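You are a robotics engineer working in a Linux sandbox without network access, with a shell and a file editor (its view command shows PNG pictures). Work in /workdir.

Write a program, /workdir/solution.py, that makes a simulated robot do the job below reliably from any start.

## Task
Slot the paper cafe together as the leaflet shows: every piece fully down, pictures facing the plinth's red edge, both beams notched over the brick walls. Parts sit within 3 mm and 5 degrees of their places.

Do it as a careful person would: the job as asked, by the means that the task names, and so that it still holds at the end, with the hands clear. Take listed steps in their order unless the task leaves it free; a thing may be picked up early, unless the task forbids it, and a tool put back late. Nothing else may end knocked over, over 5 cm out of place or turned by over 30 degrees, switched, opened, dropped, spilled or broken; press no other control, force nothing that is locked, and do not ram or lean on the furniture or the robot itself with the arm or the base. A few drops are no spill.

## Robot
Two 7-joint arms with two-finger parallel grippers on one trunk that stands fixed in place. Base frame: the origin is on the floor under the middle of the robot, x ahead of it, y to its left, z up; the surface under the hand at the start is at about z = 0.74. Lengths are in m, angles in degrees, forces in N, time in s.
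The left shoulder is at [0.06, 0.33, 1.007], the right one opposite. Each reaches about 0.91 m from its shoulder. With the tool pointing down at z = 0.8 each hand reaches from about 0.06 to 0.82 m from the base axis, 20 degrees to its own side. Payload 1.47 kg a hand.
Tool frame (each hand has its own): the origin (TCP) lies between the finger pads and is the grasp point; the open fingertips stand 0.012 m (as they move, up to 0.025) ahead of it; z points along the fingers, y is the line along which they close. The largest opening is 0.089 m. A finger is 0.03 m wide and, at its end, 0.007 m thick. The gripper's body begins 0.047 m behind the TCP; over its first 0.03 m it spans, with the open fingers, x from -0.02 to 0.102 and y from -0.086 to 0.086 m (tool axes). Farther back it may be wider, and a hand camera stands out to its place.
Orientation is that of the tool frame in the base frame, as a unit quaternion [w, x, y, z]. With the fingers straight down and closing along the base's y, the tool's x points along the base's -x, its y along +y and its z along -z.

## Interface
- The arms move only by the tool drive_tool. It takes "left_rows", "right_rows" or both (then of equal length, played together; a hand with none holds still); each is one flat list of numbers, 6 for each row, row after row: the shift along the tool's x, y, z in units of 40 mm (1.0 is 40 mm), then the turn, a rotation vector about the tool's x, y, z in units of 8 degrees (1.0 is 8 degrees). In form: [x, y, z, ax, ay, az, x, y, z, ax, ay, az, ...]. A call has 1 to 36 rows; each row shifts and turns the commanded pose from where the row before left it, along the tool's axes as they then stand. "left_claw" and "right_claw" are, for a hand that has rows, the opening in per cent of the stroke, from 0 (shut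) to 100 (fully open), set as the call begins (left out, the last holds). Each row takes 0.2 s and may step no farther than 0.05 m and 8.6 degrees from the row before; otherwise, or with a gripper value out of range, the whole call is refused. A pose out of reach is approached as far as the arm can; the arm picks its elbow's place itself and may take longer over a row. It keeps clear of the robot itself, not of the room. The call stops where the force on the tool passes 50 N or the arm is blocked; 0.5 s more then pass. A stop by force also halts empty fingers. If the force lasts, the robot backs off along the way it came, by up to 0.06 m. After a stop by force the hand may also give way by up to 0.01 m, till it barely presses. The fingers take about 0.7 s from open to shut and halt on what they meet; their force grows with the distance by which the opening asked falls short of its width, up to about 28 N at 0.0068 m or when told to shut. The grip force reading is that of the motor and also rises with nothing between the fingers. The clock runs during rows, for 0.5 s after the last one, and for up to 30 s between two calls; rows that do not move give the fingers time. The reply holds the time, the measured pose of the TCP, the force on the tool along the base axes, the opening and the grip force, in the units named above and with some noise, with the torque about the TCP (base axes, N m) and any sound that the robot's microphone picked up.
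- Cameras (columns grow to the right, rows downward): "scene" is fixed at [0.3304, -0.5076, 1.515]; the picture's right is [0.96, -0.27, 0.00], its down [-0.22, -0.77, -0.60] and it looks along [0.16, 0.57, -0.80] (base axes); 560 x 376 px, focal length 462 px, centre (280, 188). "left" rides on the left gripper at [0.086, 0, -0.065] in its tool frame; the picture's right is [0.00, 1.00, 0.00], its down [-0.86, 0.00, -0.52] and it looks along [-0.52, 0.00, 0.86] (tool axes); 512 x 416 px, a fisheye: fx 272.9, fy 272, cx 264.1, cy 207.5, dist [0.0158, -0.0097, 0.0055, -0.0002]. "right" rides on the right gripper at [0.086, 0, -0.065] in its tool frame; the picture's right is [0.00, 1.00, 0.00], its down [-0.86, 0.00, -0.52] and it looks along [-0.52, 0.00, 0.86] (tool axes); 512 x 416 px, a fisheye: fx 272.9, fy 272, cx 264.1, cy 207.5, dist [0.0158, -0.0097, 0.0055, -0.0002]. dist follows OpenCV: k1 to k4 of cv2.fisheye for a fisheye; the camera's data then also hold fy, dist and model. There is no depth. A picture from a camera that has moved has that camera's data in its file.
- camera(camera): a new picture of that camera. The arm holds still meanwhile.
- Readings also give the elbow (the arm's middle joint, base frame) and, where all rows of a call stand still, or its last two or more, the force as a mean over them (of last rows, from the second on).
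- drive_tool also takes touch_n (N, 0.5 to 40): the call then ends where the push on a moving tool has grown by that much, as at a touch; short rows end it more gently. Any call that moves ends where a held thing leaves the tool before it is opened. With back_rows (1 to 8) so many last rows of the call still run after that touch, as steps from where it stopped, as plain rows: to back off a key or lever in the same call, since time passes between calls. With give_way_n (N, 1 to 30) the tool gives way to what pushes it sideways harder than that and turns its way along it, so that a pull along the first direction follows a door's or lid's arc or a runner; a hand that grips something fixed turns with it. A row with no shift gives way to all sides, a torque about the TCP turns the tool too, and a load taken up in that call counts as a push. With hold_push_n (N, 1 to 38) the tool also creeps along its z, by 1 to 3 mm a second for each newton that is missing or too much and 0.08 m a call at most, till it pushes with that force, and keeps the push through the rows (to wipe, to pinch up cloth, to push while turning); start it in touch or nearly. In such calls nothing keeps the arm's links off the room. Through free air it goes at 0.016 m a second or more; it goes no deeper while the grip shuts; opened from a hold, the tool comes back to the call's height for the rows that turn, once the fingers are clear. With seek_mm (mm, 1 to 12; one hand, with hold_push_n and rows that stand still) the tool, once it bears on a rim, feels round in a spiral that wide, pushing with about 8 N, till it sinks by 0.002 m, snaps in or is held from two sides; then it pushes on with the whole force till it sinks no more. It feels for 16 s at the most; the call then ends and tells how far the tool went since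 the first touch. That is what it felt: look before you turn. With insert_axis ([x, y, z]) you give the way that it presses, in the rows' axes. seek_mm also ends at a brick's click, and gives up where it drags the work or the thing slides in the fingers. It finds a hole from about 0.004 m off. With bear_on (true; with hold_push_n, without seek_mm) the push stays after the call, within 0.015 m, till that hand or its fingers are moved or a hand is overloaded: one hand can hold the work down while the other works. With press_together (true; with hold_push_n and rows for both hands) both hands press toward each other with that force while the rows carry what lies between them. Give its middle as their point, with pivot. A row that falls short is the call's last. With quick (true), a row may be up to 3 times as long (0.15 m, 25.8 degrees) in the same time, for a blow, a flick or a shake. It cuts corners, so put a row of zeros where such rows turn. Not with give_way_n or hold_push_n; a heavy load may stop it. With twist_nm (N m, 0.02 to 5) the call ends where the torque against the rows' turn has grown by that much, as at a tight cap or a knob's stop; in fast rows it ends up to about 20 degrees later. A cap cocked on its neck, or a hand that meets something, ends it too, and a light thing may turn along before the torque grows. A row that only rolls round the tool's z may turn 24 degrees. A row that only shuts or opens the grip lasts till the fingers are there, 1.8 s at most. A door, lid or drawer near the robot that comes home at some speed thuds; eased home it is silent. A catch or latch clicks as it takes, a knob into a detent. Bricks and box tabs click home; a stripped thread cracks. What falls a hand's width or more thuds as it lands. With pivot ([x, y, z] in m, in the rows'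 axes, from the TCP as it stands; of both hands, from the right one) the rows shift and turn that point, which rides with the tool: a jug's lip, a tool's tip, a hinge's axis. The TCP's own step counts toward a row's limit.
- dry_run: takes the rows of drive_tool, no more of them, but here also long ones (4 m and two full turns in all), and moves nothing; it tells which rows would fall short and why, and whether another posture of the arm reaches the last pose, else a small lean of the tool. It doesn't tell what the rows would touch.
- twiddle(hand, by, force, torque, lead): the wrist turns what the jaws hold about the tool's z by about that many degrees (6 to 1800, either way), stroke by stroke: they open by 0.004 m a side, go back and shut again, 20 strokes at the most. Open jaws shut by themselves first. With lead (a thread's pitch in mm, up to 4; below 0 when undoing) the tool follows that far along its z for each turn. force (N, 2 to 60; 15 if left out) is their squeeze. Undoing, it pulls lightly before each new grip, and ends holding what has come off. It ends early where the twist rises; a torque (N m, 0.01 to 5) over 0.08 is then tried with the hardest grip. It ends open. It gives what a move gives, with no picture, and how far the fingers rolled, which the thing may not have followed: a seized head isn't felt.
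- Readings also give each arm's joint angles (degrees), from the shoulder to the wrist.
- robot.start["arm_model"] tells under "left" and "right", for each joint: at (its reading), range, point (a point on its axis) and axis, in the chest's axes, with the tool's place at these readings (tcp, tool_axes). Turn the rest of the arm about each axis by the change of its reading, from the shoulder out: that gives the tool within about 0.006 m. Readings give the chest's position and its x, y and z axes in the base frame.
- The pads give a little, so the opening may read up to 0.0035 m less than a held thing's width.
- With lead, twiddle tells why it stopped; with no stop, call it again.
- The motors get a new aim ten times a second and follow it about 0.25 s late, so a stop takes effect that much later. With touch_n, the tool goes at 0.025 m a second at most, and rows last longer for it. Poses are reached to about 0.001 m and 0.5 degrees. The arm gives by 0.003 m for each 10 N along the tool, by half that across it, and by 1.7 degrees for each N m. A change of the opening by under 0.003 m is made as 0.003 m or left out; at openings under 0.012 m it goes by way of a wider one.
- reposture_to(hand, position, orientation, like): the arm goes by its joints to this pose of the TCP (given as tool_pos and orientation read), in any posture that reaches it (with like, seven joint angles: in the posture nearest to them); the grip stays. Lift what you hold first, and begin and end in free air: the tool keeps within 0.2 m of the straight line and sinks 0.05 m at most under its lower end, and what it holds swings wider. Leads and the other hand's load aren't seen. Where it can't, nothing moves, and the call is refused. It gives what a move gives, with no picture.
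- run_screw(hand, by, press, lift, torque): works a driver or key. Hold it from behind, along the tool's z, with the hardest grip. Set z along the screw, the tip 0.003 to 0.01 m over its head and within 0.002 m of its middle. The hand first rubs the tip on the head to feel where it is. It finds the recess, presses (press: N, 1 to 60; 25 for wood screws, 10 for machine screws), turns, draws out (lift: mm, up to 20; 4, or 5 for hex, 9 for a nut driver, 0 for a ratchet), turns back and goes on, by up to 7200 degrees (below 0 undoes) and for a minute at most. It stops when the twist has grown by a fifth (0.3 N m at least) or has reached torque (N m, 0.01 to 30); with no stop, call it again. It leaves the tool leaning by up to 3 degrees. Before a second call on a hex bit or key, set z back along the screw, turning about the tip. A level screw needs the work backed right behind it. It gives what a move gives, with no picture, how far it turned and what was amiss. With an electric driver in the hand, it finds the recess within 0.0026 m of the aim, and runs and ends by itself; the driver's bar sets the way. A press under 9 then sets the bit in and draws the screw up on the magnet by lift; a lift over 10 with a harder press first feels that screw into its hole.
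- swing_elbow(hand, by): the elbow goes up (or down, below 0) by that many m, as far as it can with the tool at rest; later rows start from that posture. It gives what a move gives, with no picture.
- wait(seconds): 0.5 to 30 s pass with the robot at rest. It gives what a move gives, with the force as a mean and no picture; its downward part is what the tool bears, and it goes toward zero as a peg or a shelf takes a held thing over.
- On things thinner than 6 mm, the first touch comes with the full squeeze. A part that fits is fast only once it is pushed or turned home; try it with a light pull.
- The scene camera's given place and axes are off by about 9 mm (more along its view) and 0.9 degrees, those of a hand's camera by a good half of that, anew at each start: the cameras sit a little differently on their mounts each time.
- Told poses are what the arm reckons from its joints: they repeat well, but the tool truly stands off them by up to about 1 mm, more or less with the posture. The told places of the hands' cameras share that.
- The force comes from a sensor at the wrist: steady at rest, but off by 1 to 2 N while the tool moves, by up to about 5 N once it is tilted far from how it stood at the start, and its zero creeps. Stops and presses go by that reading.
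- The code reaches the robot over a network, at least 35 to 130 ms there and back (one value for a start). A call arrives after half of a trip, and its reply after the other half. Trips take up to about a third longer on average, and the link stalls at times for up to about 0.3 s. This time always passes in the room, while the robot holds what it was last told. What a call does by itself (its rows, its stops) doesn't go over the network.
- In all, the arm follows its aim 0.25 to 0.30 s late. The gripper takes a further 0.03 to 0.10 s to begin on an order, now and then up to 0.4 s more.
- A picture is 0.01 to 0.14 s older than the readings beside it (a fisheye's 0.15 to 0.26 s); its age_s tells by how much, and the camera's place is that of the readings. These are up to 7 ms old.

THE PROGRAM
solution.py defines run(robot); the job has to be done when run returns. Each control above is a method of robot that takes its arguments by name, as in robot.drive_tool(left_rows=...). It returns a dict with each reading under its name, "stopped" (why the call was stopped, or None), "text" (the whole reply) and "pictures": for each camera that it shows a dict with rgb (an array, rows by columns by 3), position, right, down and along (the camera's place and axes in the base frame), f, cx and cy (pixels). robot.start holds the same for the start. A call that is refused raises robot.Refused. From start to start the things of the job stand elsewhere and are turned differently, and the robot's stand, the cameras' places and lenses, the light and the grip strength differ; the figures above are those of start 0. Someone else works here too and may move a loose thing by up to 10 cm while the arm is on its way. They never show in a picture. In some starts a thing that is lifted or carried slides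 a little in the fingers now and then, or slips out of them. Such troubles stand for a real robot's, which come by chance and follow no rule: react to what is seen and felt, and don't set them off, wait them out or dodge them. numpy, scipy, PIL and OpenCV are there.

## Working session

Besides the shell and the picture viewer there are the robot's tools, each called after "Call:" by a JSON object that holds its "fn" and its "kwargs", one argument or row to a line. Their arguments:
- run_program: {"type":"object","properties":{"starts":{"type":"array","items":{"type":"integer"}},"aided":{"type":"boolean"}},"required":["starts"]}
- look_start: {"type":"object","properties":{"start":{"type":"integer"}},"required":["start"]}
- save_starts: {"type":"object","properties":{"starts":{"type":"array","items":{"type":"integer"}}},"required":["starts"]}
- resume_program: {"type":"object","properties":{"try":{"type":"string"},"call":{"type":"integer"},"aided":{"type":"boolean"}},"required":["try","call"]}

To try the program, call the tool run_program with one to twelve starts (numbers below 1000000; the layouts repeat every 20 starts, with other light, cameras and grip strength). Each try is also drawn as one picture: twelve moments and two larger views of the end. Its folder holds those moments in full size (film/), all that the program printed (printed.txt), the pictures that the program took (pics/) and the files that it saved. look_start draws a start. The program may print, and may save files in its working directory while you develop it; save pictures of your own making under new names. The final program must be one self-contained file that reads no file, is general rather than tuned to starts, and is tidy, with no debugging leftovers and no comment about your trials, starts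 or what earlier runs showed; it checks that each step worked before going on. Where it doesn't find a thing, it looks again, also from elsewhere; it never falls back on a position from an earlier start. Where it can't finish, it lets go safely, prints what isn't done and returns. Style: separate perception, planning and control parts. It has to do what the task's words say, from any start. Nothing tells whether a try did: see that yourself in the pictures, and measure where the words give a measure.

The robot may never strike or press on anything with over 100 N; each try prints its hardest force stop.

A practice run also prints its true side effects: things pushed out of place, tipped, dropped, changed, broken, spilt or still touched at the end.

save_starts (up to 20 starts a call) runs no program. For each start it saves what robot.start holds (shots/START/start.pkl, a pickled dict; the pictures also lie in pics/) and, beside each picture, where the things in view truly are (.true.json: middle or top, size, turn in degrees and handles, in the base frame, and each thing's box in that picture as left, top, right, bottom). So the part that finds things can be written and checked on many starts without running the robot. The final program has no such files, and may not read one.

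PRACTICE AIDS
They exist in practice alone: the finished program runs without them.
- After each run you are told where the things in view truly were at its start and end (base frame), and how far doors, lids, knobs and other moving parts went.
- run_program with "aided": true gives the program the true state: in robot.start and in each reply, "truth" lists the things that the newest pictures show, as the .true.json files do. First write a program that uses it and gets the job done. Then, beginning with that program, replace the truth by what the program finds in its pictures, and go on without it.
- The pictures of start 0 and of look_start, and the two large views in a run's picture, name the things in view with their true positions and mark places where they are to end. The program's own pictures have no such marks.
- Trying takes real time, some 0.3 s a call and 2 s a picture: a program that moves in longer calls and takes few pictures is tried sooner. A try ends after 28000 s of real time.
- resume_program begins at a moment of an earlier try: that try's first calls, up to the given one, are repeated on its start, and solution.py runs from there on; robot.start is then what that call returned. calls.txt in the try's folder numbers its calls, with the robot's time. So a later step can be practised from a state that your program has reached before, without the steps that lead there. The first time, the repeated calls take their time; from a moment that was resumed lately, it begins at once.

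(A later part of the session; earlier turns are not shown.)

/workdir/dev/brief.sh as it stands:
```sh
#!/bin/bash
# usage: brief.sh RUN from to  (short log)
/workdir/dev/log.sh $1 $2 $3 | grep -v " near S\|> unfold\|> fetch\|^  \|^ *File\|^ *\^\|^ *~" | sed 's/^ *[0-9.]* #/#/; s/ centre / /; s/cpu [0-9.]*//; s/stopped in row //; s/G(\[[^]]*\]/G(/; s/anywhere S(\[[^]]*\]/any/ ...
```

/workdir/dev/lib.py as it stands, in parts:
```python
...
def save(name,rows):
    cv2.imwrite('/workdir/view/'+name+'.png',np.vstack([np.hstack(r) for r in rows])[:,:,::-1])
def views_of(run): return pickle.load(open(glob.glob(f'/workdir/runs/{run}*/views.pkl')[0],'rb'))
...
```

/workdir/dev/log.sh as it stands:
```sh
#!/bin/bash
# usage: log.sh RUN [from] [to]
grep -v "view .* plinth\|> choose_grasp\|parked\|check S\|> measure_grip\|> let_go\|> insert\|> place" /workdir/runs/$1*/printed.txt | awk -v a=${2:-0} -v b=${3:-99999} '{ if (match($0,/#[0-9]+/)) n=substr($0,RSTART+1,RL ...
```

Call:
{"fn": "run_program", "kwargs": {
  "starts": [24,25,26,27]
}}

```text
start 24: the program ran to its end; ended at 1175 s after 580 calls; force stops 0; side effects: none; picture: runs/022_start24/film.png
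truly, at the start (base frame, m): espresso machine cutout middle [0.55, -0.115, 0.787], turned -90.0 degrees; dresser cutout middle [0.55, -0.205, 0.79], turned -90.0 degrees; counter cutout middle [0.55, 0.315, 0.781], turned -90.0 degrees; pot plant cutout middle [0.55, 0.22, 0.783], turned -90.0 degrees; red chair cutout middle [0.475, -0.105, 0.778], turned -90.0 degrees; round table cutout middle [0.475, 0.35, 0.776], turned -90.0 degrees; blue chair cutout middle [0.475, 0.22, 0.778], turned -90.0 degrees; flower box cutout middle [0.475, -0.21, 0.771], turned -90.0 degrees; chalkboard cutout middle [0.475, 0.282, 0.775], turned -90.0 degrees; striped wall cutout middle [0.647, 0.06, 0.807], turned -90.0 degrees; brick wall cutout middle [0.64, 0.282, 0.807], turned -90.0 degrees; brick wall cutout middle [0.64, -0.162, 0.807], turned -90.0 degrees; bunting beam cutout middle [0.41, 0.282, 0.764], turned -90.0 degrees; awning beam cutout middle [0.41, -0.162, 0.77], turned -90.0 degrees; chequered plinth middle [0.52, 0.06, 0.759], turned -90.0 degrees; blue project board middle [0.525, 0.06, 0.751], turned -90.0 degrees
truly, at the end (base frame, m): espresso machine cutout middle [0.56, 0.095, 0.792], turned -90.0 degrees; dresser cutout middle [0.559, 0.026, 0.795], turned -90.0 degrees; counter cutout middle [0.531, 0.08, 0.785], turned -90.0 degrees; pot plant cutout middle [0.532, 0.008, 0.788], turned -90.0 degrees; red chair cutout middle [0.503, 0.092, 0.783], turned -90.0 degrees; round table cutout middle [0.513, 0.228, 0.752], turned -91.0 degrees; blue chair cutout middle [0.503, 0.023, 0.783], turned -90.0 degrees; flower box cutout middle [0.471, 0.11, 0.776], turned -91.0 degrees; chalkboard cutout middle [0.47, 0.006, 0.78], turned -91.0 degrees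; striped wall cutout middle [0.588, 0.059, 0.811], turned -90.0 degrees; brick wall cutout middle [0.522, 0.14, 0.811], turned 180.0 degrees; brick wall cutout middle [0.521, -0.02, 0.811], turned 180.0 degrees; bunting beam cutout middle [0.562, 0.059, 0.86], turned -90.0 degrees; awning beam cutout middle [0.482, 0.06, 0.866], turned -90.0 degrees
49.1 #567      view left plinth [0.2, -0.8, -0.1, 0.1, 0.1, -0.1] misfit 0.12
1149.1 #567      near S([-40.    0.1  80.   71.  -71.  -68.2] gain 0.15 like 0.91 cover 0.40)
1149.1 #567      near S([-40.    0.2  79.6  70.4 -70.4 -68.6] gain 0.15 like 0.91 cover 0.41)
1149.1 #567      check S([-40.    0.1  80.   71.  -71.  -68.2] gain 0.15 like 0.91 cover 0.40)
1149.1 #567      = awning beam centre [-40.8   0.1  99. ] yaw -90.0 tilt 2.4  TRUE 
1149.1 #567  > inspect 
1157.9 #569    parked right [  43.  -57.  -32.  140.  -26.   92. -127.]
1159.9 #572    view left plinth [0.0, -0.1, 0.4, 0.1, -0.1, 0.1] misfit 0.04
1162.7 #574    parked left [  17.  -49.  -17.  143.  -13.   85. -144.]
1168.1 #578    view right plinth [-0.2, 0.4, -0.4, 0.1, 0.2, -0.1] misfit 0.03
1168.1 #578    near S([ -1.2  80.  -12.    0.  127.8 126.8] gain 0.04 like 0.57 cover 0.19)
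1168.1 #578    near S([  -2.2   80.   -12.2   -0.4 -127.5 -126.7] gain 0.04 like 0.57 cover 0.18)
1168.1 #578    check S([ -1.2  80.  -12.    0.  127.8 126.8] gain 0.04 like 0.57 cover 0.19)
1168.1 #578    = left brick wall centre [-1.2 80.4 44. ] yaw 180.0 tilt 0.4  TRUE 
1168.1 #578    near S([  -1.2  -80.   -12.     0.  -127.2 -127.4] gain 0.08 like 0.53 cover 0.34)
1168.1 #578    near S([ -0.9 -80.  -12.1  -0.5 126.8 127.3] gain 0.08 like 0.53 cover 0.34)
1168.1 #578    check S([  -1.2  -80.   -12.     0.  -127.2 -127.4] gain 0.08 like 0.53 cover 0.34)
1168.1 #578    = right brick wall centre [ -1.2 -80.1  44. ] yaw -180.0 tilt 0.1  TRUE 
1168.1 #578    near S([ 40.    0.1  80.   70.9 -70.9 -68.3] gain 0.29 like 0.92 cover 0.67)
1168.1 #578    near S([ 40.    0.1  79.5  70.3 -70.3 -68.6] gain 0.29 like 0.92 cover 0.67)
1168.1 #578    check S([ 40.    0.1  80.   70.9 -70.9 -68.3] gain 0.29 like 0.92 cover 0.67)
1168.1 #578    = bunting beam centre [39.5  0.1 93.5] yaw -90.0 tilt 2.1  TRUE 
1168.1 #578    near S([-40.    0.3  80.   70.2 -70.2 -68.7] gain 0.23 like 0.91 cover 0.57)
1168.1 #578    near S([-40.    0.3  79.6  70.  -69.9 -68.9] gain 0.23 like 0.91 cover 0.57)
1168.1 #578    check S([-40.    0.3  80.   70.2 -70.2 -68.7] gain 0.23 like 0.91 cover 0.57)
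1168.1 #578    = awning beam centre [-40.4   0.3  99. ] yaw -90.0 tilt 1.2  TRUE 
1168.1 #578  > finish 
1168.1 #578    parked left [  17.  -49.  -17.  143.  -13.   85. -144.]
1174.9 #580    parked right [  43.  -58.  -32.  140.  -27.   93. -127.]
Not in place: round table
cpu 218.961930849 calls 580 attempts [2, 2, 2, 2, 2, 16, 2, 2, 2, 2, 2, 2, 3, 2]

start 25: the program ran to its end; ended at 1604 s after 735 calls; force stops 0; side effects: none; picture: runs/022_start25/film.png
truly, at the start (base frame, m): espresso machine cutout middle [0.55, -0.265, 0.787], turned -90.0 degrees; dresser cutout middle [0.55, -0.355, 0.79], turned -90.0 degrees; counter cutout middle [0.55, 0.165, 0.781], turned -90.0 degrees; pot plant cutout middle [0.55, 0.07, 0.783], turned -90.0 degrees; red chair cutout middle [0.475, -0.255, 0.778], turned -90.0 degrees; round table cutout middle [0.475, 0.2, 0.776], turned -90.0 degrees; blue chair cutout middle [0.475, 0.07, 0.778], turned -90.0 degrees; flower box cutout middle [0.475, -0.36, 0.771], turned -90.0 degrees; chalkboard cutout middle [0.475, 0.132, 0.775], turned -90.0 degrees; striped wall cutout middle [0.647, -0.09, 0.807], turned -90.0 degrees; brick wall cutout middle [0.64, 0.132, 0.807], turned -90.0 degrees; brick wall cutout middle [0.64, -0.312, 0.807], turned -90.0 degrees; bunting beam cutout middle [0.41, 0.132, 0.764], turned -90.0 degrees; awning beam cutout middle [0.41, -0.312, 0.77], turned -90.0 degrees; chequered plinth middle [0.52, -0.09, 0.759], turned -90.0 degrees; blue project board middle [0.525, -0.09, 0.751], turned -90.0 degrees
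truly, at the end (base frame, m): espresso machine cutout middle [0.557, -0.053, 0.792], turned -90.0 degrees; dresser cutout middle [0.557, -0.123, 0.795], turned -90.0 degrees; counter cutout middle [0.53, -0.069, 0.785], turned -90.0 degrees; pot plant cutout middle [0.53, -0.141, 0.788], turned -90.0 degrees; red chair cutout middle [0.502, -0.056, 0.783], turned -90.0 degrees; round table cutout middle [0.536, 0.079, 0.761], turned -90.0 degrees; blue chair cutout middle [0.502, -0.126, 0.783], turned -90.0 degrees; flower box cutout middle [0.469, -0.039, 0.776], turned -90.0 degrees; chalkboard cutout middle [0.469, -0.143, 0.78], turned -90.0 degrees; striped wall cutout middle [0.582, -0.089, 0.811], turned -90.0 degrees; brick wall cutout middle [0.521, -0.009, 0.811], turned 0.0 degrees; brick wall cutout middle [0.521, -0.169, 0.811], turned -180.0 degrees; bunting beam cutout middle [0.56, -0.089, 0.86], turned -90.0 degrees; awning beam cutout middle [0.48, -0.089, 0.866], turned -90.0 degrees; chequered plinth middle [0.521, -0.089, 0.759], turned -90.0 degrees
79.4 #722      view left plinth [-0.8, 0.5, -0.9, -0.1, 0.0, 0.2] misfit 0.10
1579.4 #722      near S([-40.   -0.   80.   70.9 -70.9 -68.2] gain 0.13 like 0.90 cover 0.39)
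1579.4 #722      near S([-40.   -0.1  79.7  70.2 -70.1 -68.7] gain 0.13 like 0.90 cover 0.39)
1579.4 #722      check S([-40.   -0.   80.   70.9 -70.9 -68.2] gain 0.13 like 0.90 cover 0.39)
1579.4 #722      = awning beam centre [-40.7  -0.   99. ] yaw -90.0 tilt 2.2  TRUE 
1579.4 #722  > inspect 
1587.8 #724    parked right [   6.  -47.  -11.  143.   -8.   83. -150.]
1590.1 #727    view left plinth [-0.2, -0.3, -0.1, -0.0, -0.0, -0.1] misfit 0.03
1593.3 #729    parked left [   4.  -47.   -9.  143.   -6.   83. -151.]
1597.8 #733    view right plinth [-0.2, 0.6, 0.2, -0.1, 0.2, 0.1] misfit 0.04
1597.8 #733    near S([ -0.8  80.  -12.   89.7   0.    0. ] gain 0.04 like 0.49 cover 0.20)
1597.8 #733    near S([ -0.7  80.  -12.   89.7  -0.1   0.1] gain 0.04 like 0.49 cover 0.20)
1597.8 #733    check S([ -0.8  80.  -12.   89.7   0.    0. ] gain 0.04 like 0.49 cover 0.20)
1597.8 #733    = left brick wall centre [-0.8 80.3 44. ] yaw 0.0 tilt 0.3  TRUE 
1597.8 #733    near S([  -1.1  -80.   -12.     0.  -127.  -127.6] gain 0.07 like 0.48 cover 0.30)
1597.8 #733    near S([  -1.1  -80.   -12.     0.  -127.  -127.6] gain 0.07 like 0.48 cover 0.30)
1597.8 #733    check S([  -1.1  -80.   -12.     0.  -127.  -127.6] gain 0.07 like 0.48 cover 0.30)
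1597.8 #733    = right brick wall centre [ -1.1 -80.3  44. ] yaw -180.0 tilt 0.3  TRUE 
1597.8 #733    near S([ 40.   -0.3  80.   71.5 -71.5 -67.9] gain 0.29 like 0.92 cover 0.71)
1597.8 #733    near S([ 40.   -0.3  79.3  70.4 -70.3 -68.6] gain 0.30 like 0.92 cover 0.73)
1597.8 #733    check S([ 40.   -0.3  80.   71.5 -71.5 -67.9] gain 0.29 like 0.92 cover 0.71)
1597.8 #733    = bunting beam centre [39.3 -0.3 93.5] yaw -90.0 tilt 3.0  TRUE 
1597.8 #733    near S([-40.    0.1  80.   70.5 -70.5 -68.5] gain 0.23 like 0.90 cover 0.60)
1597.8 #733    near S([-40.    0.2  78.9  70.1 -69.8 -69. ] gain 0.24 like 0.90 cover 0.61)
1597.8 #733    check S([-40.    0.1  80.   70.5 -70.5 -68.5] gain 0.23 like 0.90 cover 0.60)
1597.8 #733    = awning beam centre [-40.5   0.1  99. ] yaw -90.0 tilt 1.6  TRUE 
1597.8 #733  > finish 
1597.8 #733    parked left [   4.  -46.   -9.  143.   -6.   83. -151.]
1604.2 #735    parked right [   6.  -47.  -10.  143.   -7.   84. -151.]
Not in place: round table
cpu 410.15628507 calls 735 attempts [2, 2, 2, 2, 2, 16, 2, 2, 8, 2, 2, 2, 2, 2]

start 26: the program ran to its end; ended at 1381 s after 640 calls; force stops 0; side effects: none; picture: runs/022_start26/film.png
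truly, at the start (base frame, m): espresso machine cutout middle [0.55, -0.215, 0.787], turned -90.0 degrees; dresser cutout middle [0.55, -0.305, 0.79], turned -90.0 degrees; counter cutout middle [0.55, 0.215, 0.781], turned -90.0 degrees; pot plant cutout middle [0.55, 0.12, 0.783], turned -90.0 degrees; red chair cutout middle [0.475, -0.205, 0.778], turned -90.0 degrees; round table cutout middle [0.475, 0.25, 0.776], turned -90.0 degrees; blue chair cutout middle [0.475, 0.12, 0.778], turned -90.0 degrees; flower box cutout middle [0.475, -0.31, 0.771], turned -90.0 degrees; chalkboard cutout middle [0.475, 0.182, 0.775], turned -90.0 degrees; striped wall cutout middle [0.647, -0.04, 0.807], turned -90.0 degrees; brick wall cutout middle [0.64, 0.182, 0.807], turned -90.0 degrees; brick wall cutout middle [0.64, -0.262, 0.807], turned -90.0 degrees; bunting beam cutout middle [0.41, 0.182, 0.764], turned -90.0 degrees; awning beam cutout middle [0.41, -0.262, 0.77], turned -90.0 degrees; chequered plinth middle [0.52, -0.04, 0.759], turned -90.0 degrees; blue project board middle [0.525, -0.04, 0.751], turned -90.0 degrees
truly, at the end (base frame, m): espresso machine cutout middle [0.556, -0.004, 0.792], turned -90.0 degrees; dresser cutout middle [0.556, -0.074, 0.795], turned -90.0 degrees; counter cutout middle [0.529, -0.02, 0.785], turned -90.0 degrees; pot plant cutout middle [0.529, -0.092, 0.788], turned -90.0 degrees; red chair cutout middle [0.501, -0.008, 0.783], turned -90.0 degrees; round table cutout middle [0.501, -0.042, 0.78], turned -90.0 degrees; blue chair cutout middle [0.474, 0.065, 0.757], turned -89.0 degrees; flower box cutout middle [0.468, 0.01, 0.776], turned -90.0 degrees; chalkboard cutout middle [0.468, -0.094, 0.78], turned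 -90.0 degrees; striped wall cutout middle [0.584, -0.04, 0.811], turned -90.0 degrees; brick wall cutout middle [0.52, 0.04, 0.811], turned 0.0 degrees; brick wall cutout middle [0.52, -0.12, 0.811], turned 180.0 degrees; bunting beam cutout middle [0.56, -0.04, 0.86], turned -90.0 degrees; awning beam cutout middle [0.48, -0.04, 0.866], turned -90.0 degrees
348.5 #626      view left plinth [-0.9, 0.3, -0.3, -0.0, 0.2, 0.1] misfit 0.11
1348.5 #626      near S([-40.   -0.1  80.   71.1 -71.1 -68.1] gain 0.21 like 0.90 cover 0.53)
1348.5 #626      near S([-39.9  -0.1  79.4  69.6 -69.5 -69.2] gain 0.22 like 0.90 cover 0.53)
1348.5 #626      check S([-40.   -0.1  80.   71.1 -71.1 -68.1] gain 0.21 like 0.90 cover 0.53)
1348.5 #626      = awning beam centre [-40.8  -0.1  99. ] yaw -90.0 tilt 2.5  TRUE 
1348.5 #626  > inspect 
1352.9 #628    parked right [  29.  -52.  -25.  142.  -19.   88. -136.]
1363.0 #632    view left plinth [1.0, -0.2, -0.3, -0.0, -0.1, -0.2] misfit 0.04
1370.6 #634    parked left [  36.  -54.  -29.  141.  -23.   90. -132.]
1375.3 #638    view right plinth [0.5, -0.3, -0.5, 0.2, 0.1, -0.1] misfit 0.04
1375.3 #638    near S([ -0.6  80.  -12.   89.4   0.    0. ] gain 0.07 like 0.54 cover 0.28)
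1375.3 #638    near S([ -0.6  80.  -13.   88.9   0.2  -0.2] gain 0.07 like 0.53 cover 0.28)
1375.3 #638    check S([ -0.6  80.  -12.   89.4   0.    0. ] gain 0.07 like 0.54 cover 0.28)
1375.3 #638    = left brick wall centre [-0.6 80.6 44. ] yaw 0.0 tilt 0.6  TRUE 
1375.3 #638    near S([  -0.5  -80.   -12.     0.  -127.2 -127.3] gain 0.05 like 0.62 cover 0.18)
1375.3 #638    near S([  -0.5  -80.   -12.     0.  -127.3 -127.3] gain 0.05 like 0.62 cover 0.18)
1375.3 #638    check S([  -0.5  -80.   -12.     0.  -127.2 -127.3] gain 0.05 like 0.62 cover 0.18)
1375.3 #638    = right brick wall centre [ -0.5 -80.   44. ] yaw -180.0 tilt 0.0  TRUE 
1375.3 #638    near S([ 40.    0.2  80.   70.2 -70.2 -68.7] gain 0.28 like 0.90 cover 0.70)
1375.3 #638    near S([ 40.    0.2  79.8  69.5 -69.8 -68.8] gain 0.28 like 0.90 cover 0.71)
1375.3 #638    check S([ 40.    0.2  80.   70.2 -70.2 -68.7] gain 0.28 like 0.90 cover 0.70)
1375.3 #638    = bunting beam centre [39.7  0.2 93.5] yaw -90.0 tilt 1.2  TRUE 
1375.3 #638    near S([-40.    0.   80.   69.1 -69.1 -69.4] gain 0.21 like 0.85 cover 0.66)
1375.3 #638    near S([-40.    0.1  81.   70.  -69.5 -69.4] gain 0.22 like 0.86 cover 0.65)
1375.3 #638    check S([-40.    0.   80.   69.1 -69.1 -69.4] gain 0.21 like 0.85 cover 0.66)
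1375.3 #638    = awning beam centre [-39.9   0.   99. ] yaw -90.0 tilt 0.2  TRUE 
1375.3 #638  > finish 
1375.3 #638    parked left [  36.  -54.  -29.  141.  -23.   90. -131.]
1381.1 #640    parked right [  30.  -52.  -26.  141.  -20.   88. -136.]
Not in place: blue chair
cpu 350.33246396 calls 640 attempts [5, 2, 4, 2, 16, 2, 2, 2, 2, 2, 2, 2, 2, 2]

start 27: the program ran to its end; ended at 827 s after 463 calls; force stops 0; side effects: none; picture: runs/022_start27/film.png
truly, at the start (base frame, m): espresso machine cutout middle [0.6, -0.215, 0.787], turned -90.0 degrees; dresser cutout middle [0.6, -0.305, 0.79], turned -90.0 degrees; counter cutout middle [0.6, 0.215, 0.781], turned -90.0 degrees; pot plant cutout middle [0.6, 0.12, 0.783], turned -90.0 degrees; red chair cutout middle [0.525, -0.205, 0.778], turned -90.0 degrees; round table cutout middle [0.525, 0.25, 0.776], turned -90.0 degrees; blue chair cutout middle [0.525, 0.12, 0.778], turned -90.0 degrees; flower box cutout middle [0.525, -0.31, 0.771], turned -90.0 degrees; chalkboard cutout middle [0.525, 0.182, 0.775], turned -90.0 degrees; striped wall cutout middle [0.697, -0.04, 0.807], turned -90.0 degrees; brick wall cutout middle [0.69, 0.182, 0.807], turned -90.0 degrees; brick wall cutout middle [0.69, -0.262, 0.807], turned -90.0 degrees; bunting beam cutout middle [0.46, 0.182, 0.764], turned -90.0 degrees; awning beam cutout middle [0.46, -0.262, 0.77], turned -90.0 degrees; chequered plinth middle [0.57, -0.04, 0.759], turned -90.0 degrees; blue project board middle [0.575, -0.04, 0.751], turned -90.0 degrees
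truly, at the end (base frame, m): espresso machine cutout middle [0.606, -0.002, 0.792], turned -90.0 degrees; dresser cutout middle [0.608, -0.073, 0.795], turned -90.0 degrees; counter cutout middle [0.581, -0.019, 0.785], turned -90.0 degrees; pot plant cutout middle [0.581, -0.09, 0.788], turned -90.0 degrees; red chair cutout middle [0.553, -0.006, 0.783], turned -90.0 degrees; round table cutout middle [0.553, -0.041, 0.78], turned -90.0 degrees; blue chair cutout middle [0.553, -0.075, 0.783], turned -90.0 degrees; flower box cutout middle [0.52, 0.012, 0.776], turned -90.0 degrees; chalkboard cutout middle [0.52, -0.092, 0.78], turned -90.0 degrees; striped wall cutout middle [0.638, -0.039, 0.811], turned -90.0 degrees; brick wall cutout middle [0.572, 0.042, 0.811], turned 0.0 degrees; brick wall cutout middle [0.572, -0.118, 0.811], turned 180.0 degrees; bunting beam cutout middle [0.612, -0.038, 0.86], turned -90.0 degrees; awning beam cutout middle [0.532, -0.038, 0.866], turned -90.0 degrees
> let_go  right
 801.0 #450      view left plinth [-0.3, 0.2, 0.0, 0.1, 0.1, 0.1] misfit 0.10
 801.0 #450      near S([-40.    0.3  80.   69.8 -69.8 -68.9] gain 0.14 like 0.90 cover 0.38)
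 801.0 #450      near S([-40.    0.3  80.   69.9 -69.9 -68.8] gain 0.14 like 0.90 cover 0.38)
 801.0 #450      check S([-40.    0.3  80.   69.8 -69.8 -68.9] gain 0.14 like 0.90 cover 0.38)
 801.0 #450      = awning beam centre [-40.2   0.3  99. ] yaw -90.0 tilt 0.7  TRUE 
 801.0 #450  > inspect 
 809.8 #452    parked right [  40.  -56.  -30.  141.  -25.   91. -128.]
 812.2 #455    view left plinth [0.3, 0.9, -1.0, 0.1, -0.1, -0.2] misfit 0.03
 815.5 #457    parked left [ -17.  -46.    5.  143.    4.   83. -163.]
 820.3 #461    view right plinth [-0.4, 0.5, 0.4, 0.2, 0.2, -0.1] misfit 0.04
 820.3 #461    near S([  0.3  80.  -12.   89.6   0.    0. ] gain 0.07 like 0.64 cover 0.24)
 820.3 #461    near S([  0.3  80.  -12.   89.6   0.    0. ] gain 0.07 like 0.64 cover 0.24)
 820.3 #461    check S([  0.3  80.  -12.   89.6   0.    0. ] gain 0.07 like 0.64 cover 0.24)
 820.3 #461    = left brick wall centre [ 0.3 80.4 44. ] yaw 0.0 tilt 0.4  TRUE 
 820.3 #461    near S([   0.1  -80.   -12.     0.  -127.1 -127.5] gain 0.07 like 0.54 cover 0.29)
 820.3 #461    near S([  0.6 -80.  -12.1  -0.4 126.9 127.3] gain 0.07 like 0.54 cover 0.29)
 820.3 #461    check S([   0.1  -80.   -12.     0.  -127.1 -127.5] gain 0.07 like 0.54 cover 0.29)
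 820.3 #461    = right brick wall centre [  0.1 -80.2  44. ] yaw -180.0 tilt 0.2  TRUE 
 820.3 #461    near S([ 40.    0.5  80.   69.7 -69.7 -69. ] gain 0.29 like 0.92 cover 0.67)
 820.3 #461    near S([ 40.    0.5  79.9  69.7 -69.7 -69. ] gain 0.29 like 0.92 cover 0.67)
 820.3 #461    check S([ 40.    0.5  80.   69.7 -69.7 -69. ] gain 0.29 like 0.92 cover 0.67)
 820.3 #461    = bunting beam centre [39.9  0.5 93.5] yaw -90.0 tilt 0.5  TRUE 
 820.3 #461    near S([-40.    0.1  80.   68.7 -68.7 -69.6] gain 0.13 like 0.82 cover 0.46)
 820.3 #461    near S([-40.    0.   80.8  69.  -69.1 -69.3] gain 0.13 like 0.82 cover 0.45)
 820.3 #461    check S([-40.    0.1  80.   68.7 -68.7 -69.6] gain 0.13 like 0.82 cover 0.46)
 820.3 #461    = awning beam centre [-39.8   0.1  99. ] yaw -90.0 tilt 0.7  TRUE 
 820.3 #461  > finish 
 820.3 #461    parked left [ -17.  -46.    5.  143.    4.   83. -163.]
 827.2 #463    parked right [  42.  -58.  -32.  142.  -26.   92. -127.]
The cafe is built.
cpu 117.978817444 calls 463 attempts [2, 2, 2, 2, 2, 2, 2, 2, 5, 2, 2, 2, 2, 2]
```

```bash
cd /workdir; for s in 24 25 26 27; do echo "== $s"; grep -n "^[a-z].*: \|^Not\|^The" runs/022_start$s/printed.txt | cut -c1-150 | uniq -f1 -c; done; sed -i 's#/workdir/runs/$1\*/#/workdir/runs/$1*/#' dev/log.sh; dev/brief.sh 022_start24 120 330 | grep -v "touch@\|stop: -" | head -80
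```

```text
== 24
      1 215:round table: it cannot be made out in the hand
      7 238:round table: the right arm finds no free way
      1 285:round table: the right arm was stopped: stopped in row 2 (right hand): the held thing left the tool; the commanded pose is now the measured one
      3 295:round table: the fingers missed it
      1 598:bunting beam: it does not go in
      1 692:Not in place: round table
== 25
      1 217:round table: it cannot be made out in the hand
      7 240:round table: the fingers missed it
      2 492:chalkboard: it does not go in
      1 526:chalkboard: the left arm fell short of its goal
      1 532:chalkboard: the hands cannot meet
      1 816:Not in place: round table
== 26
      1 59:espresso machine: it slipped out of the fingers
      1 144:pot plant: it slipped out of the fingers
      1 232:blue chair: it slipped out of the fingers
      7 251:blue chair: no hand can get at it
      1 711:Not in place: blue chair
== 27
      1 287:chalkboard: it slipped out of the fingers
      1 291:chalkboard: the left arm was stopped: stopped in row 1 (left hand): the held thing left the tool; the commanded pose is now the measured one
      1 570:The cafe is built.
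#124 = pot plant [ 30.4 160.3 16.5] yaw -90.0 tilt 0.9 TRUE 
#124 < choose_grasp (left, G( gap 18 w 3 bite 29 pitch 0)) 
#137 = pot plant [ 8 -52.7 63.8] yaw -90.0 tilt 0.6 TRUE 
#137 grip [ -0.9 59.9 0 -0.5 127.1 -127.1]
#138 < insert True 
#141 = pot plant [ 10.8 -51.7 20.5] yaw -90.0 tilt 3.2 TRUE 
#141 < choose_grasp (left, G( gap 18 w 3 bite 29 pitch 0)) 
#146 = counter [ 30.7 255 13.5] yaw -90.0 tilt 0.5 TRUE 
#146 < choose_grasp (left, G( gap 18 w 3 bite 29 pitch 0)) 
#157 = counter [ 9.1 19 62.4] yaw -89.9 tilt 0.4 TRUE 
#157 grip [-0.8 49.5 0.3 90 -0.2 -0.2]
#158 < insert True 
#163 > relocate right
#166 = counter [10.6 20.2 17.5] yaw -90.0 tilt 3.2 TRUE 
#166 < choose_grasp (left, G( gap 18 w 3 bite 33 pitch 0)) 
#171 = blue chair [-44.7 159.8 11] yaw -90.0 tilt 0.8 TRUE 
#171 < choose_grasp (left, G( gap 18 w 3 bite 33 pitch 0)) 
#183 = blue chair [-19.4 -37.4 60.2] yaw -89.9 tilt 0.6 TRUE 
#183 grip [-0.4 42.6 -0.1 90 0.2 0.2]
#184 < insert True 
#187 = blue chair [-17.5 -36.6 15] yaw -90.0 tilt 3.1 TRUE 
#187 < choose_grasp (left, G( gap 18 w 3 bite 33 pitch 0)) 
#192 = round table [-44.1 290.6 8.7] yaw -90.0 tilt 0.4 TRUE 
#192 < choose_grasp (left, G( gap 18 w 3 bite 33 pitch 0)) 
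#207 > set_down left
round table: it cannot be made out in the hand
#212 > search round table
#227 any gain 1.04 like 0.90 cover 1.76)
#233 any gain 2.57 like 0.92 cover 4.03)
#233 = round table [-31.4 168.6 -6.2] yaw -91.0 tilt 68.8 TRUE 
#233 < choose_grasp (right, G( gap 26 w 3 bite 6.0 pitch 48)) 
round table: the right arm finds no free way
#236 < choose_grasp (right, G( gap 26 w 3 bite 6.0 pitch 48)) 
round table: the right arm finds no free way
#236 < choose_grasp (right, G( gap 26 w 3 bite 6.0 pitch 48)) 
round table: the right arm finds no free way
#236 < choose_grasp (right, G( gap 26 w 3 bite 6.0 pitch 48)) 
round table: the right arm finds no free way
#236 < choose_grasp (right, G( gap 26 w 3 bite 6.0 pitch 48)) 
round table: the right arm finds no free way
#236 < choose_grasp (right, G( gap 26 w 3 bite 6.0 pitch 48)) 
round table: the right arm finds no free way
#236 < choose_grasp (right, G( gap 26 w 3 bite 6.0 pitch 48)) 
round table: the right arm finds no free way
#236 < choose_grasp (right, G( gap 26 w 3 bite 6.0 pitch -48)) 
#239 SHORT right [ 1.3 1.4 2.9 -0.1 0.3 -0.1] goal [ -64.6 163.2 39.9 -115 117 -21.6] [-75 -90 89 78 80 73 120] t: 441.4 left_tool_pos:
#243 > scoop_up right G( gap 26 w 3 bite 6.0 pitch -48)
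#246  right stop: 2 (right hand): the held thing left the tool; the comma F [-0.4 0 -0.1] gap 0.0 
round table: the right arm was stopped: 2 (right hand): the held thing left the tool; the commanded pose is now the measured one
#246 < choose_grasp (right, G( gap 26 w 3 bite 6.0 pitch -48)) 
#249 > scoop_up right G( gap 26 w 3 bite 6.0 pitch -48)
#252 < scoop_up False 
round table: the fingers missed it
#254 > search round table
#254 > rise right
#268 any gain 1.50 like 1.00 cover 1.80)
#274 any gain 3.06 like 1.02 cover 3.58)
#274 = round table [ -9.2 167.3 -14.8] yaw -91.2 tilt 90.5 TRUE 
#274 < choose_grasp (left, G( gap 48 w 36 bite 2.0 pitch 0)) 
#276 > feel_down left G( gap 48 w 36 bite 2.0 pitch 0)
#278 < feel_down False 
round table: the fingers missed it
#280 > search round table
#280 > rise left
#296 any gain 1.43 like 0.98 cover 1.76)
#302 any gain 3.28 like 1.02 cover 3.86)
#302 = round table [ -9 167.5 -14.9] yaw -91.2 tilt 89.9 TRUE 
#302 < choose_grasp (left, G( gap 48 w 36 bite 2.0 pitch 0)) 
#304 > feel_down left G( gap 48 w 36 bite 2.0 pitch 0)
#306 < feel_down False 
round table: the fingers missed it
#308 < choose_grasp (right, G( gap 18 w 3 bite 37 pitch 0)) 
#312 SHORT right [ 3.4 1.5 -0.2 -0.1 -0.1 -0.3] goal [ -44.5 -116.2 48 -11.2 169.4 8.9] [ 36 13 -2 133 2 22 -155] t: 639.5 left_tool_po
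#315 = red chair [ -45.2 -165.6 11] yaw -90.0 tilt 0.0 TRUE 
#315 < choose_grasp (right, G( gap 18 w 3 bite 37 pitch 0)) 
#330 = red chair [-18.1 32.8 60.3] yaw -89.9 tilt 4.1 TRUE 
#330 grip [ -1 39.8 -0 -4.4 125.2 -125.2]
```

```bash
cd /workdir; dev/brief.sh 022_start24 192 212; echo; dev/brief.sh 022_start24 274 280; echo ==25;  dev/brief.sh 022_start25 190 450 | grep -v "^#[0-9]* any\|> search\|rise"| head -90
```

```text
#192 = round table [-44.1 290.6 8.7] yaw -90.0 tilt 0.4 TRUE 
#192 < choose_grasp (left, G( gap 18 w 3 bite 33 pitch 0)) 
#195  left stop: - F [1.1 0.3 0.5] gap 18.1 
#196  left stop: - F [-1.3 0.4 0.7] gap 3.2 
#207 > set_down left
#210  left stop: touch@11 F [1.1 0.5 0.5] gap 3.2 [-170.6 -5.2 -11.2 0.2 -0 0.1] 
round table: it cannot be made out in the hand
#212 > search round table

#274 any gain 3.06 like 1.02 cover 3.58)
#274 = round table [ -9.2 167.3 -14.8] yaw -91.2 tilt 90.5 TRUE 
#274 < choose_grasp (left, G( gap 48 w 36 bite 2.0 pitch 0)) 
#276 > feel_down left G( gap 48 w 36 bite 2.0 pitch 0)
#277  left stop: touch@12 F [1.3 0.5 1] gap 47.6 
#278 < feel_down False 
round table: the fingers missed it
#280 > search round table
#280 > rise left
==25
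#190 = blue chair [-17.5 -36.6 15] yaw -90.0 tilt 3.2 TRUE 
#190 < choose_grasp (left, G( gap 18 w 3 bite 33 pitch 0)) 
#195 = round table [-45.9 289.7 8.7] yaw -90.0 tilt 0.2 TRUE 
#195 < choose_grasp (left, G( gap 18 w 3 bite 33 pitch 0)) 
#198  left stop: - F [ 0.2 -0.2 0] gap 18.0 
#199  left stop: - F [0.1 0.1 0.2] gap 3.2 
#208 > set_down left
#211  left stop: touch@10 F [ 0 -0.1 0.1] gap 3.2 [-170.7 -4 -12 0.2 0.3 -0] 
round table: it cannot be made out in the hand
#233 = round table [ 17.1 169.1 -5.3] yaw -89.8 tilt 67.5 TRUE 
#233 < choose_grasp (left, G( gap 48 w 36 bite 2.0 pitch 0)) 
#235 > feel_down left G( gap 48 w 36 bite 2.0 pitch 0)
#236  left stop: touch@13 F [-0.4 1 0.6] gap 48.0 
#237 < feel_down False 
round table: the fingers missed it
#261 = round table [ 17.1 169 -5.5] yaw -89.9 tilt 67.5 TRUE 
#261 < choose_grasp (left, G( gap 48 w 36 bite 2.0 pitch 0)) 
#263 > feel_down left G( gap 48 w 36 bite 2.0 pitch 0)
#264  left stop: touch@13 F [-0.4 1.3 0.8] gap 47.5 
#265 < feel_down False 
round table: the fingers missed it
#289 = round table [ 17 169.3 -5.3] yaw -89.7 tilt 68.1 TRUE 
#289 < choose_grasp (left, G( gap 48 w 36 bite 2.0 pitch 0)) 
#291 > feel_down left G( gap 48 w 36 bite 2.0 pitch 0)
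#292  left stop: touch@13 F [0 0.7 0.6] gap 47.5 
#293 < feel_down False 
round table: the fingers missed it
#317 = round table [ 16.9 169 -5.5] yaw -89.7 tilt 67.7 TRUE 
#317 < choose_grasp (left, G( gap 48 w 36 bite 2.0 pitch 0)) 
#319 > feel_down left G( gap 48 w 36 bite 2.0 pitch 0)
#320  left stop: touch@14 F [0.1 0.9 0.2] gap 48.0 
#321 < feel_down False 
round table: the fingers missed it
#344 = round table [ 16.7 168.7 -5.5] yaw -89.8 tilt 67.7 TRUE 
#344 < choose_grasp (left, G( gap 48 w 36 bite 2.0 pitch 0)) 
#346 > feel_down left G( gap 48 w 36 bite 2.0 pitch 0)
#347  left stop: touch@13 F [0.2 0.9 0.4] gap 47.5 
#348 < feel_down False 
round table: the fingers missed it
#372 = round table [ 16.6 169 -5.6] yaw -89.8 tilt 68.1 TRUE 
#372 < choose_grasp (left, G( gap 48 w 36 bite 2.0 pitch 0)) 
#374 > feel_down left G( gap 48 w 36 bite 2.0 pitch 0)
#375  left stop: touch@14 F [-0.9 1.8 2] gap 48.4 
#376 < feel_down False 
round table: the fingers missed it
#401 = round table [ 16.6 169 -5.6] yaw -90.0 tilt 68.1 TRUE 
#401 < choose_grasp (left, G( gap 48 w 36 bite 2.0 pitch 0)) 
#404 > feel_down left G( gap 48 w 36 bite 2.0 pitch 0)
#405  left stop: touch@13 F [-0.3 1 1.1] gap 48.4 
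#406 < feel_down False 
round table: the fingers missed it
#408 < choose_grasp (right, G( gap 18 w 3 bite 37 pitch 0)) 
#413 = red chair [ -43.9 -165.7 11] yaw -90.0 tilt 0.5 TRUE 
#413 < choose_grasp (right, G( gap 18 w 3 bite 37 pitch 0)) 
#416  right stop: - F [-0.2 0 -0.6] gap 18.4 
#418  right stop: - F [-3.2 0.1 -0.7] gap 2.9 
#427 = red chair [-20 33.5 60.3] yaw -90.3 tilt 0.4 TRUE 
#427 grip [ 0.2 39.9 -0 -0.4 127.1 -127.1]
#428  right stop: touch@20 F [-0.2 0.2 0.2] gap 2.9 [-0.4 0.6 -0 -0.2 -0.3 -0.4] 
#428 < insert True 
#433 = red chair [-17.5 32.9 15] yaw -90.0 tilt 3.2 TRUE 
#433 < choose_grasp (right, G( gap 18 w 3 bite 21 pitch 0)) 
#438 = flower box [ -46.5 -269.8 4] yaw -90.0 tilt 1.0 TRUE 
#438 < choose_grasp (right, G( gap 18 w 3 bite 21 pitch 0)) 
#441  right stop: - F [-0.6 0 -0.6] gap 18.0 
#443  right stop: - F [ 0.7 0.3 -0.1] gap 2.9 
#450 = flower box [-52.5 49.7 51.3] yaw -89.7 tilt 0.9 TRUE 
#450 grip [ -0.1 43.8 -0.1 -1 -126.8 126.8]
```

```bash
cd /workdir; cat dev/v1.py; grep -n "near S\|view " runs/022_start24/printed.txt | awk '{ if (match($0,/#[0-9]+/)) n=substr($0,RSTART+1,RLENGTH-1)+0; if (n>=192 && n<=208) print}' | cut -c1-150;  grep -n "near S\|view " runs/022_start25/printed.txt | awk '{ if (match($0,/#[0-9]+/)) n=substr($0,RSTART+1,RLENGTH-1)+0; if (n>=190 && n<=215) print}' | cut -c1-150
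```

```text
from lib import *
V=views_of(sys.argv[1]); calls=list(map(int,sys.argv[2:]))
P=[panel(expected_view(d)[0]) for d in V if d['call'] in calls]
save('a',[[p[0] for p in P],[p[1] for p in P]])
192: 311.5 #192    view left plinth [0.1, -1.5, -0.9, 0.1, -0.0, -0.0] misfit 0.02
193: 311.5 #192    near S([-44.3 290.6 -16.   69.  -69.  -69.5] gain 0.63 like 0.95 cover 1.04)
202: 326.4 #200      view left plinth [1.1, 1.5, 0.9, 0.0, -0.1, -0.1] misfit 0.05
203: 330.3 #203      view right plinth [1.2, -0.4, 0.1, -0.1, -0.0, -0.3] misfit 0.04
204: 330.3 #203      near S([-19.9  -0.   18.   63.2 -73.2 -63. ] gain 0.00 like 0.03 cover 0.02)
205: 330.3 #204      view right plinth [-0.2, 0.5, -0.1, -0.1, 0.0, 0.0] misfit 0.04
206: 330.3 #204      near S([-19.8  -0.2  18.1  63.8 -72.9 -63.6] gain 0.01 like 0.00 cover 0.04)
207: 330.3 #205      view right plinth [-0.0, -0.0, 0.0, -0.1, 0.0, -0.0] misfit 0.04
208: 330.3 #205      near S([-19.9  -4.6  31.7  70.1 -69.1 -69.8] gain 0.01 like 0.66 cover 0.01)
209: 330.3 #206      view right plinth [0.0, 0.0, 0.0, -0.1, 0.0, 0.0] misfit 0.04
210: 330.3 #206      near S([-19.8  -0.4  18.   63.  -73.4 -62.8] gain 0.02 like 0.03 cover 0.07)
211: 330.3 #207      view right plinth [-0.0, -0.0, -0.0, -0.1, 0.0, -0.0] misfit 0.05
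212: 330.3 #207      near S([-19.9  -5.8  29.7  66.1 -71.6 -65.8] gain 0.01 like 0.45 cover 0.03)
185: 294.6 #190      view right plinth [0.1, -0.8, 0.5, 0.0, -0.1, 0.0] misfit 0.09
186: 294.6 #190      near S([-19.  -36.6 -12.   66.9 -66.9 -70.8] gain 0.16 like 0.87 cover 0.41)
187: 294.6 #190      near S([-19.  -36.9 -11.8  66.9 -67.4 -70.3] gain 0.16 like 0.88 cover 0.41)
194: 306.7 #195    view left plinth None misfit 0.05
195: 306.7 #195    near S([-45.8 289.7 -16.   69.4 -69.4 -69.2] gain 0.54 like 0.93 cover 0.99)
204: 324.9 #203      view left plinth [-0.3, 0.0, 0.1, 0.0, 0.0, -0.0] misfit 0.05
205: 324.9 #204      view right plinth [-0.5, 0.9, -0.4, 0.1, 0.1, 0.1] misfit 0.04
206: 324.9 #204      near S([-17.8  -1.9  32.1  70.9 -68.3 -70.4] gain 0.00 like 0.24 cover 0.01)
207: 324.9 #205      view right plinth [0.0, -0.0, 0.0, 0.1, 0.0, -0.0] misfit 0.04
208: 324.9 #205      near S([-17.8  -1.8  32.1  71.1 -68.2 -70.6] gain 0.01 like 0.25 cover 0.02)
209: 324.9 #206      view right plinth [0.1, 0.1, -0.1, 0.1, 0.0, -0.0] misfit 0.04
210: 324.9 #206      near S([-17.8  -1.9  32.1  70.9 -68.3 -70.3] gain 0.01 like 0.24 cover 0.03)
211: 324.9 #207      view right plinth [-0.1, -0.1, 0.1, 0.1, 0.0, 0.0] misfit 0.04
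212: 324.9 #207      near S([-17.8  -1.6  31.9  71.3 -68.  -70.8] gain 0.01 like 0.24 cover 0.04)
213: 324.9 #208      view right plinth [-0.0, -0.0, 0.0, 0.0, 0.1, -0.0] misfit 0.04
214: 324.9 #208      near S([-17.8  -1.9  32.1  70.9 -68.3 -70.3] gain 0.02 like 0.25 cover 0.05)
```

```bash
cd /workdir/dev; python - <<'EOF'
from lib import *
R=[]
for run,calls in (('022_start24',(203,233,274)),('022_start25',(204,233,232))):
    V=views_of(run); row=[]
    for c in calls:
        d=[d for d in V if d['call']<=c][-1]; row.append(d['rgb'])
    R.append(row)
save('a',R)
EOF
```

```text
(no output)
```

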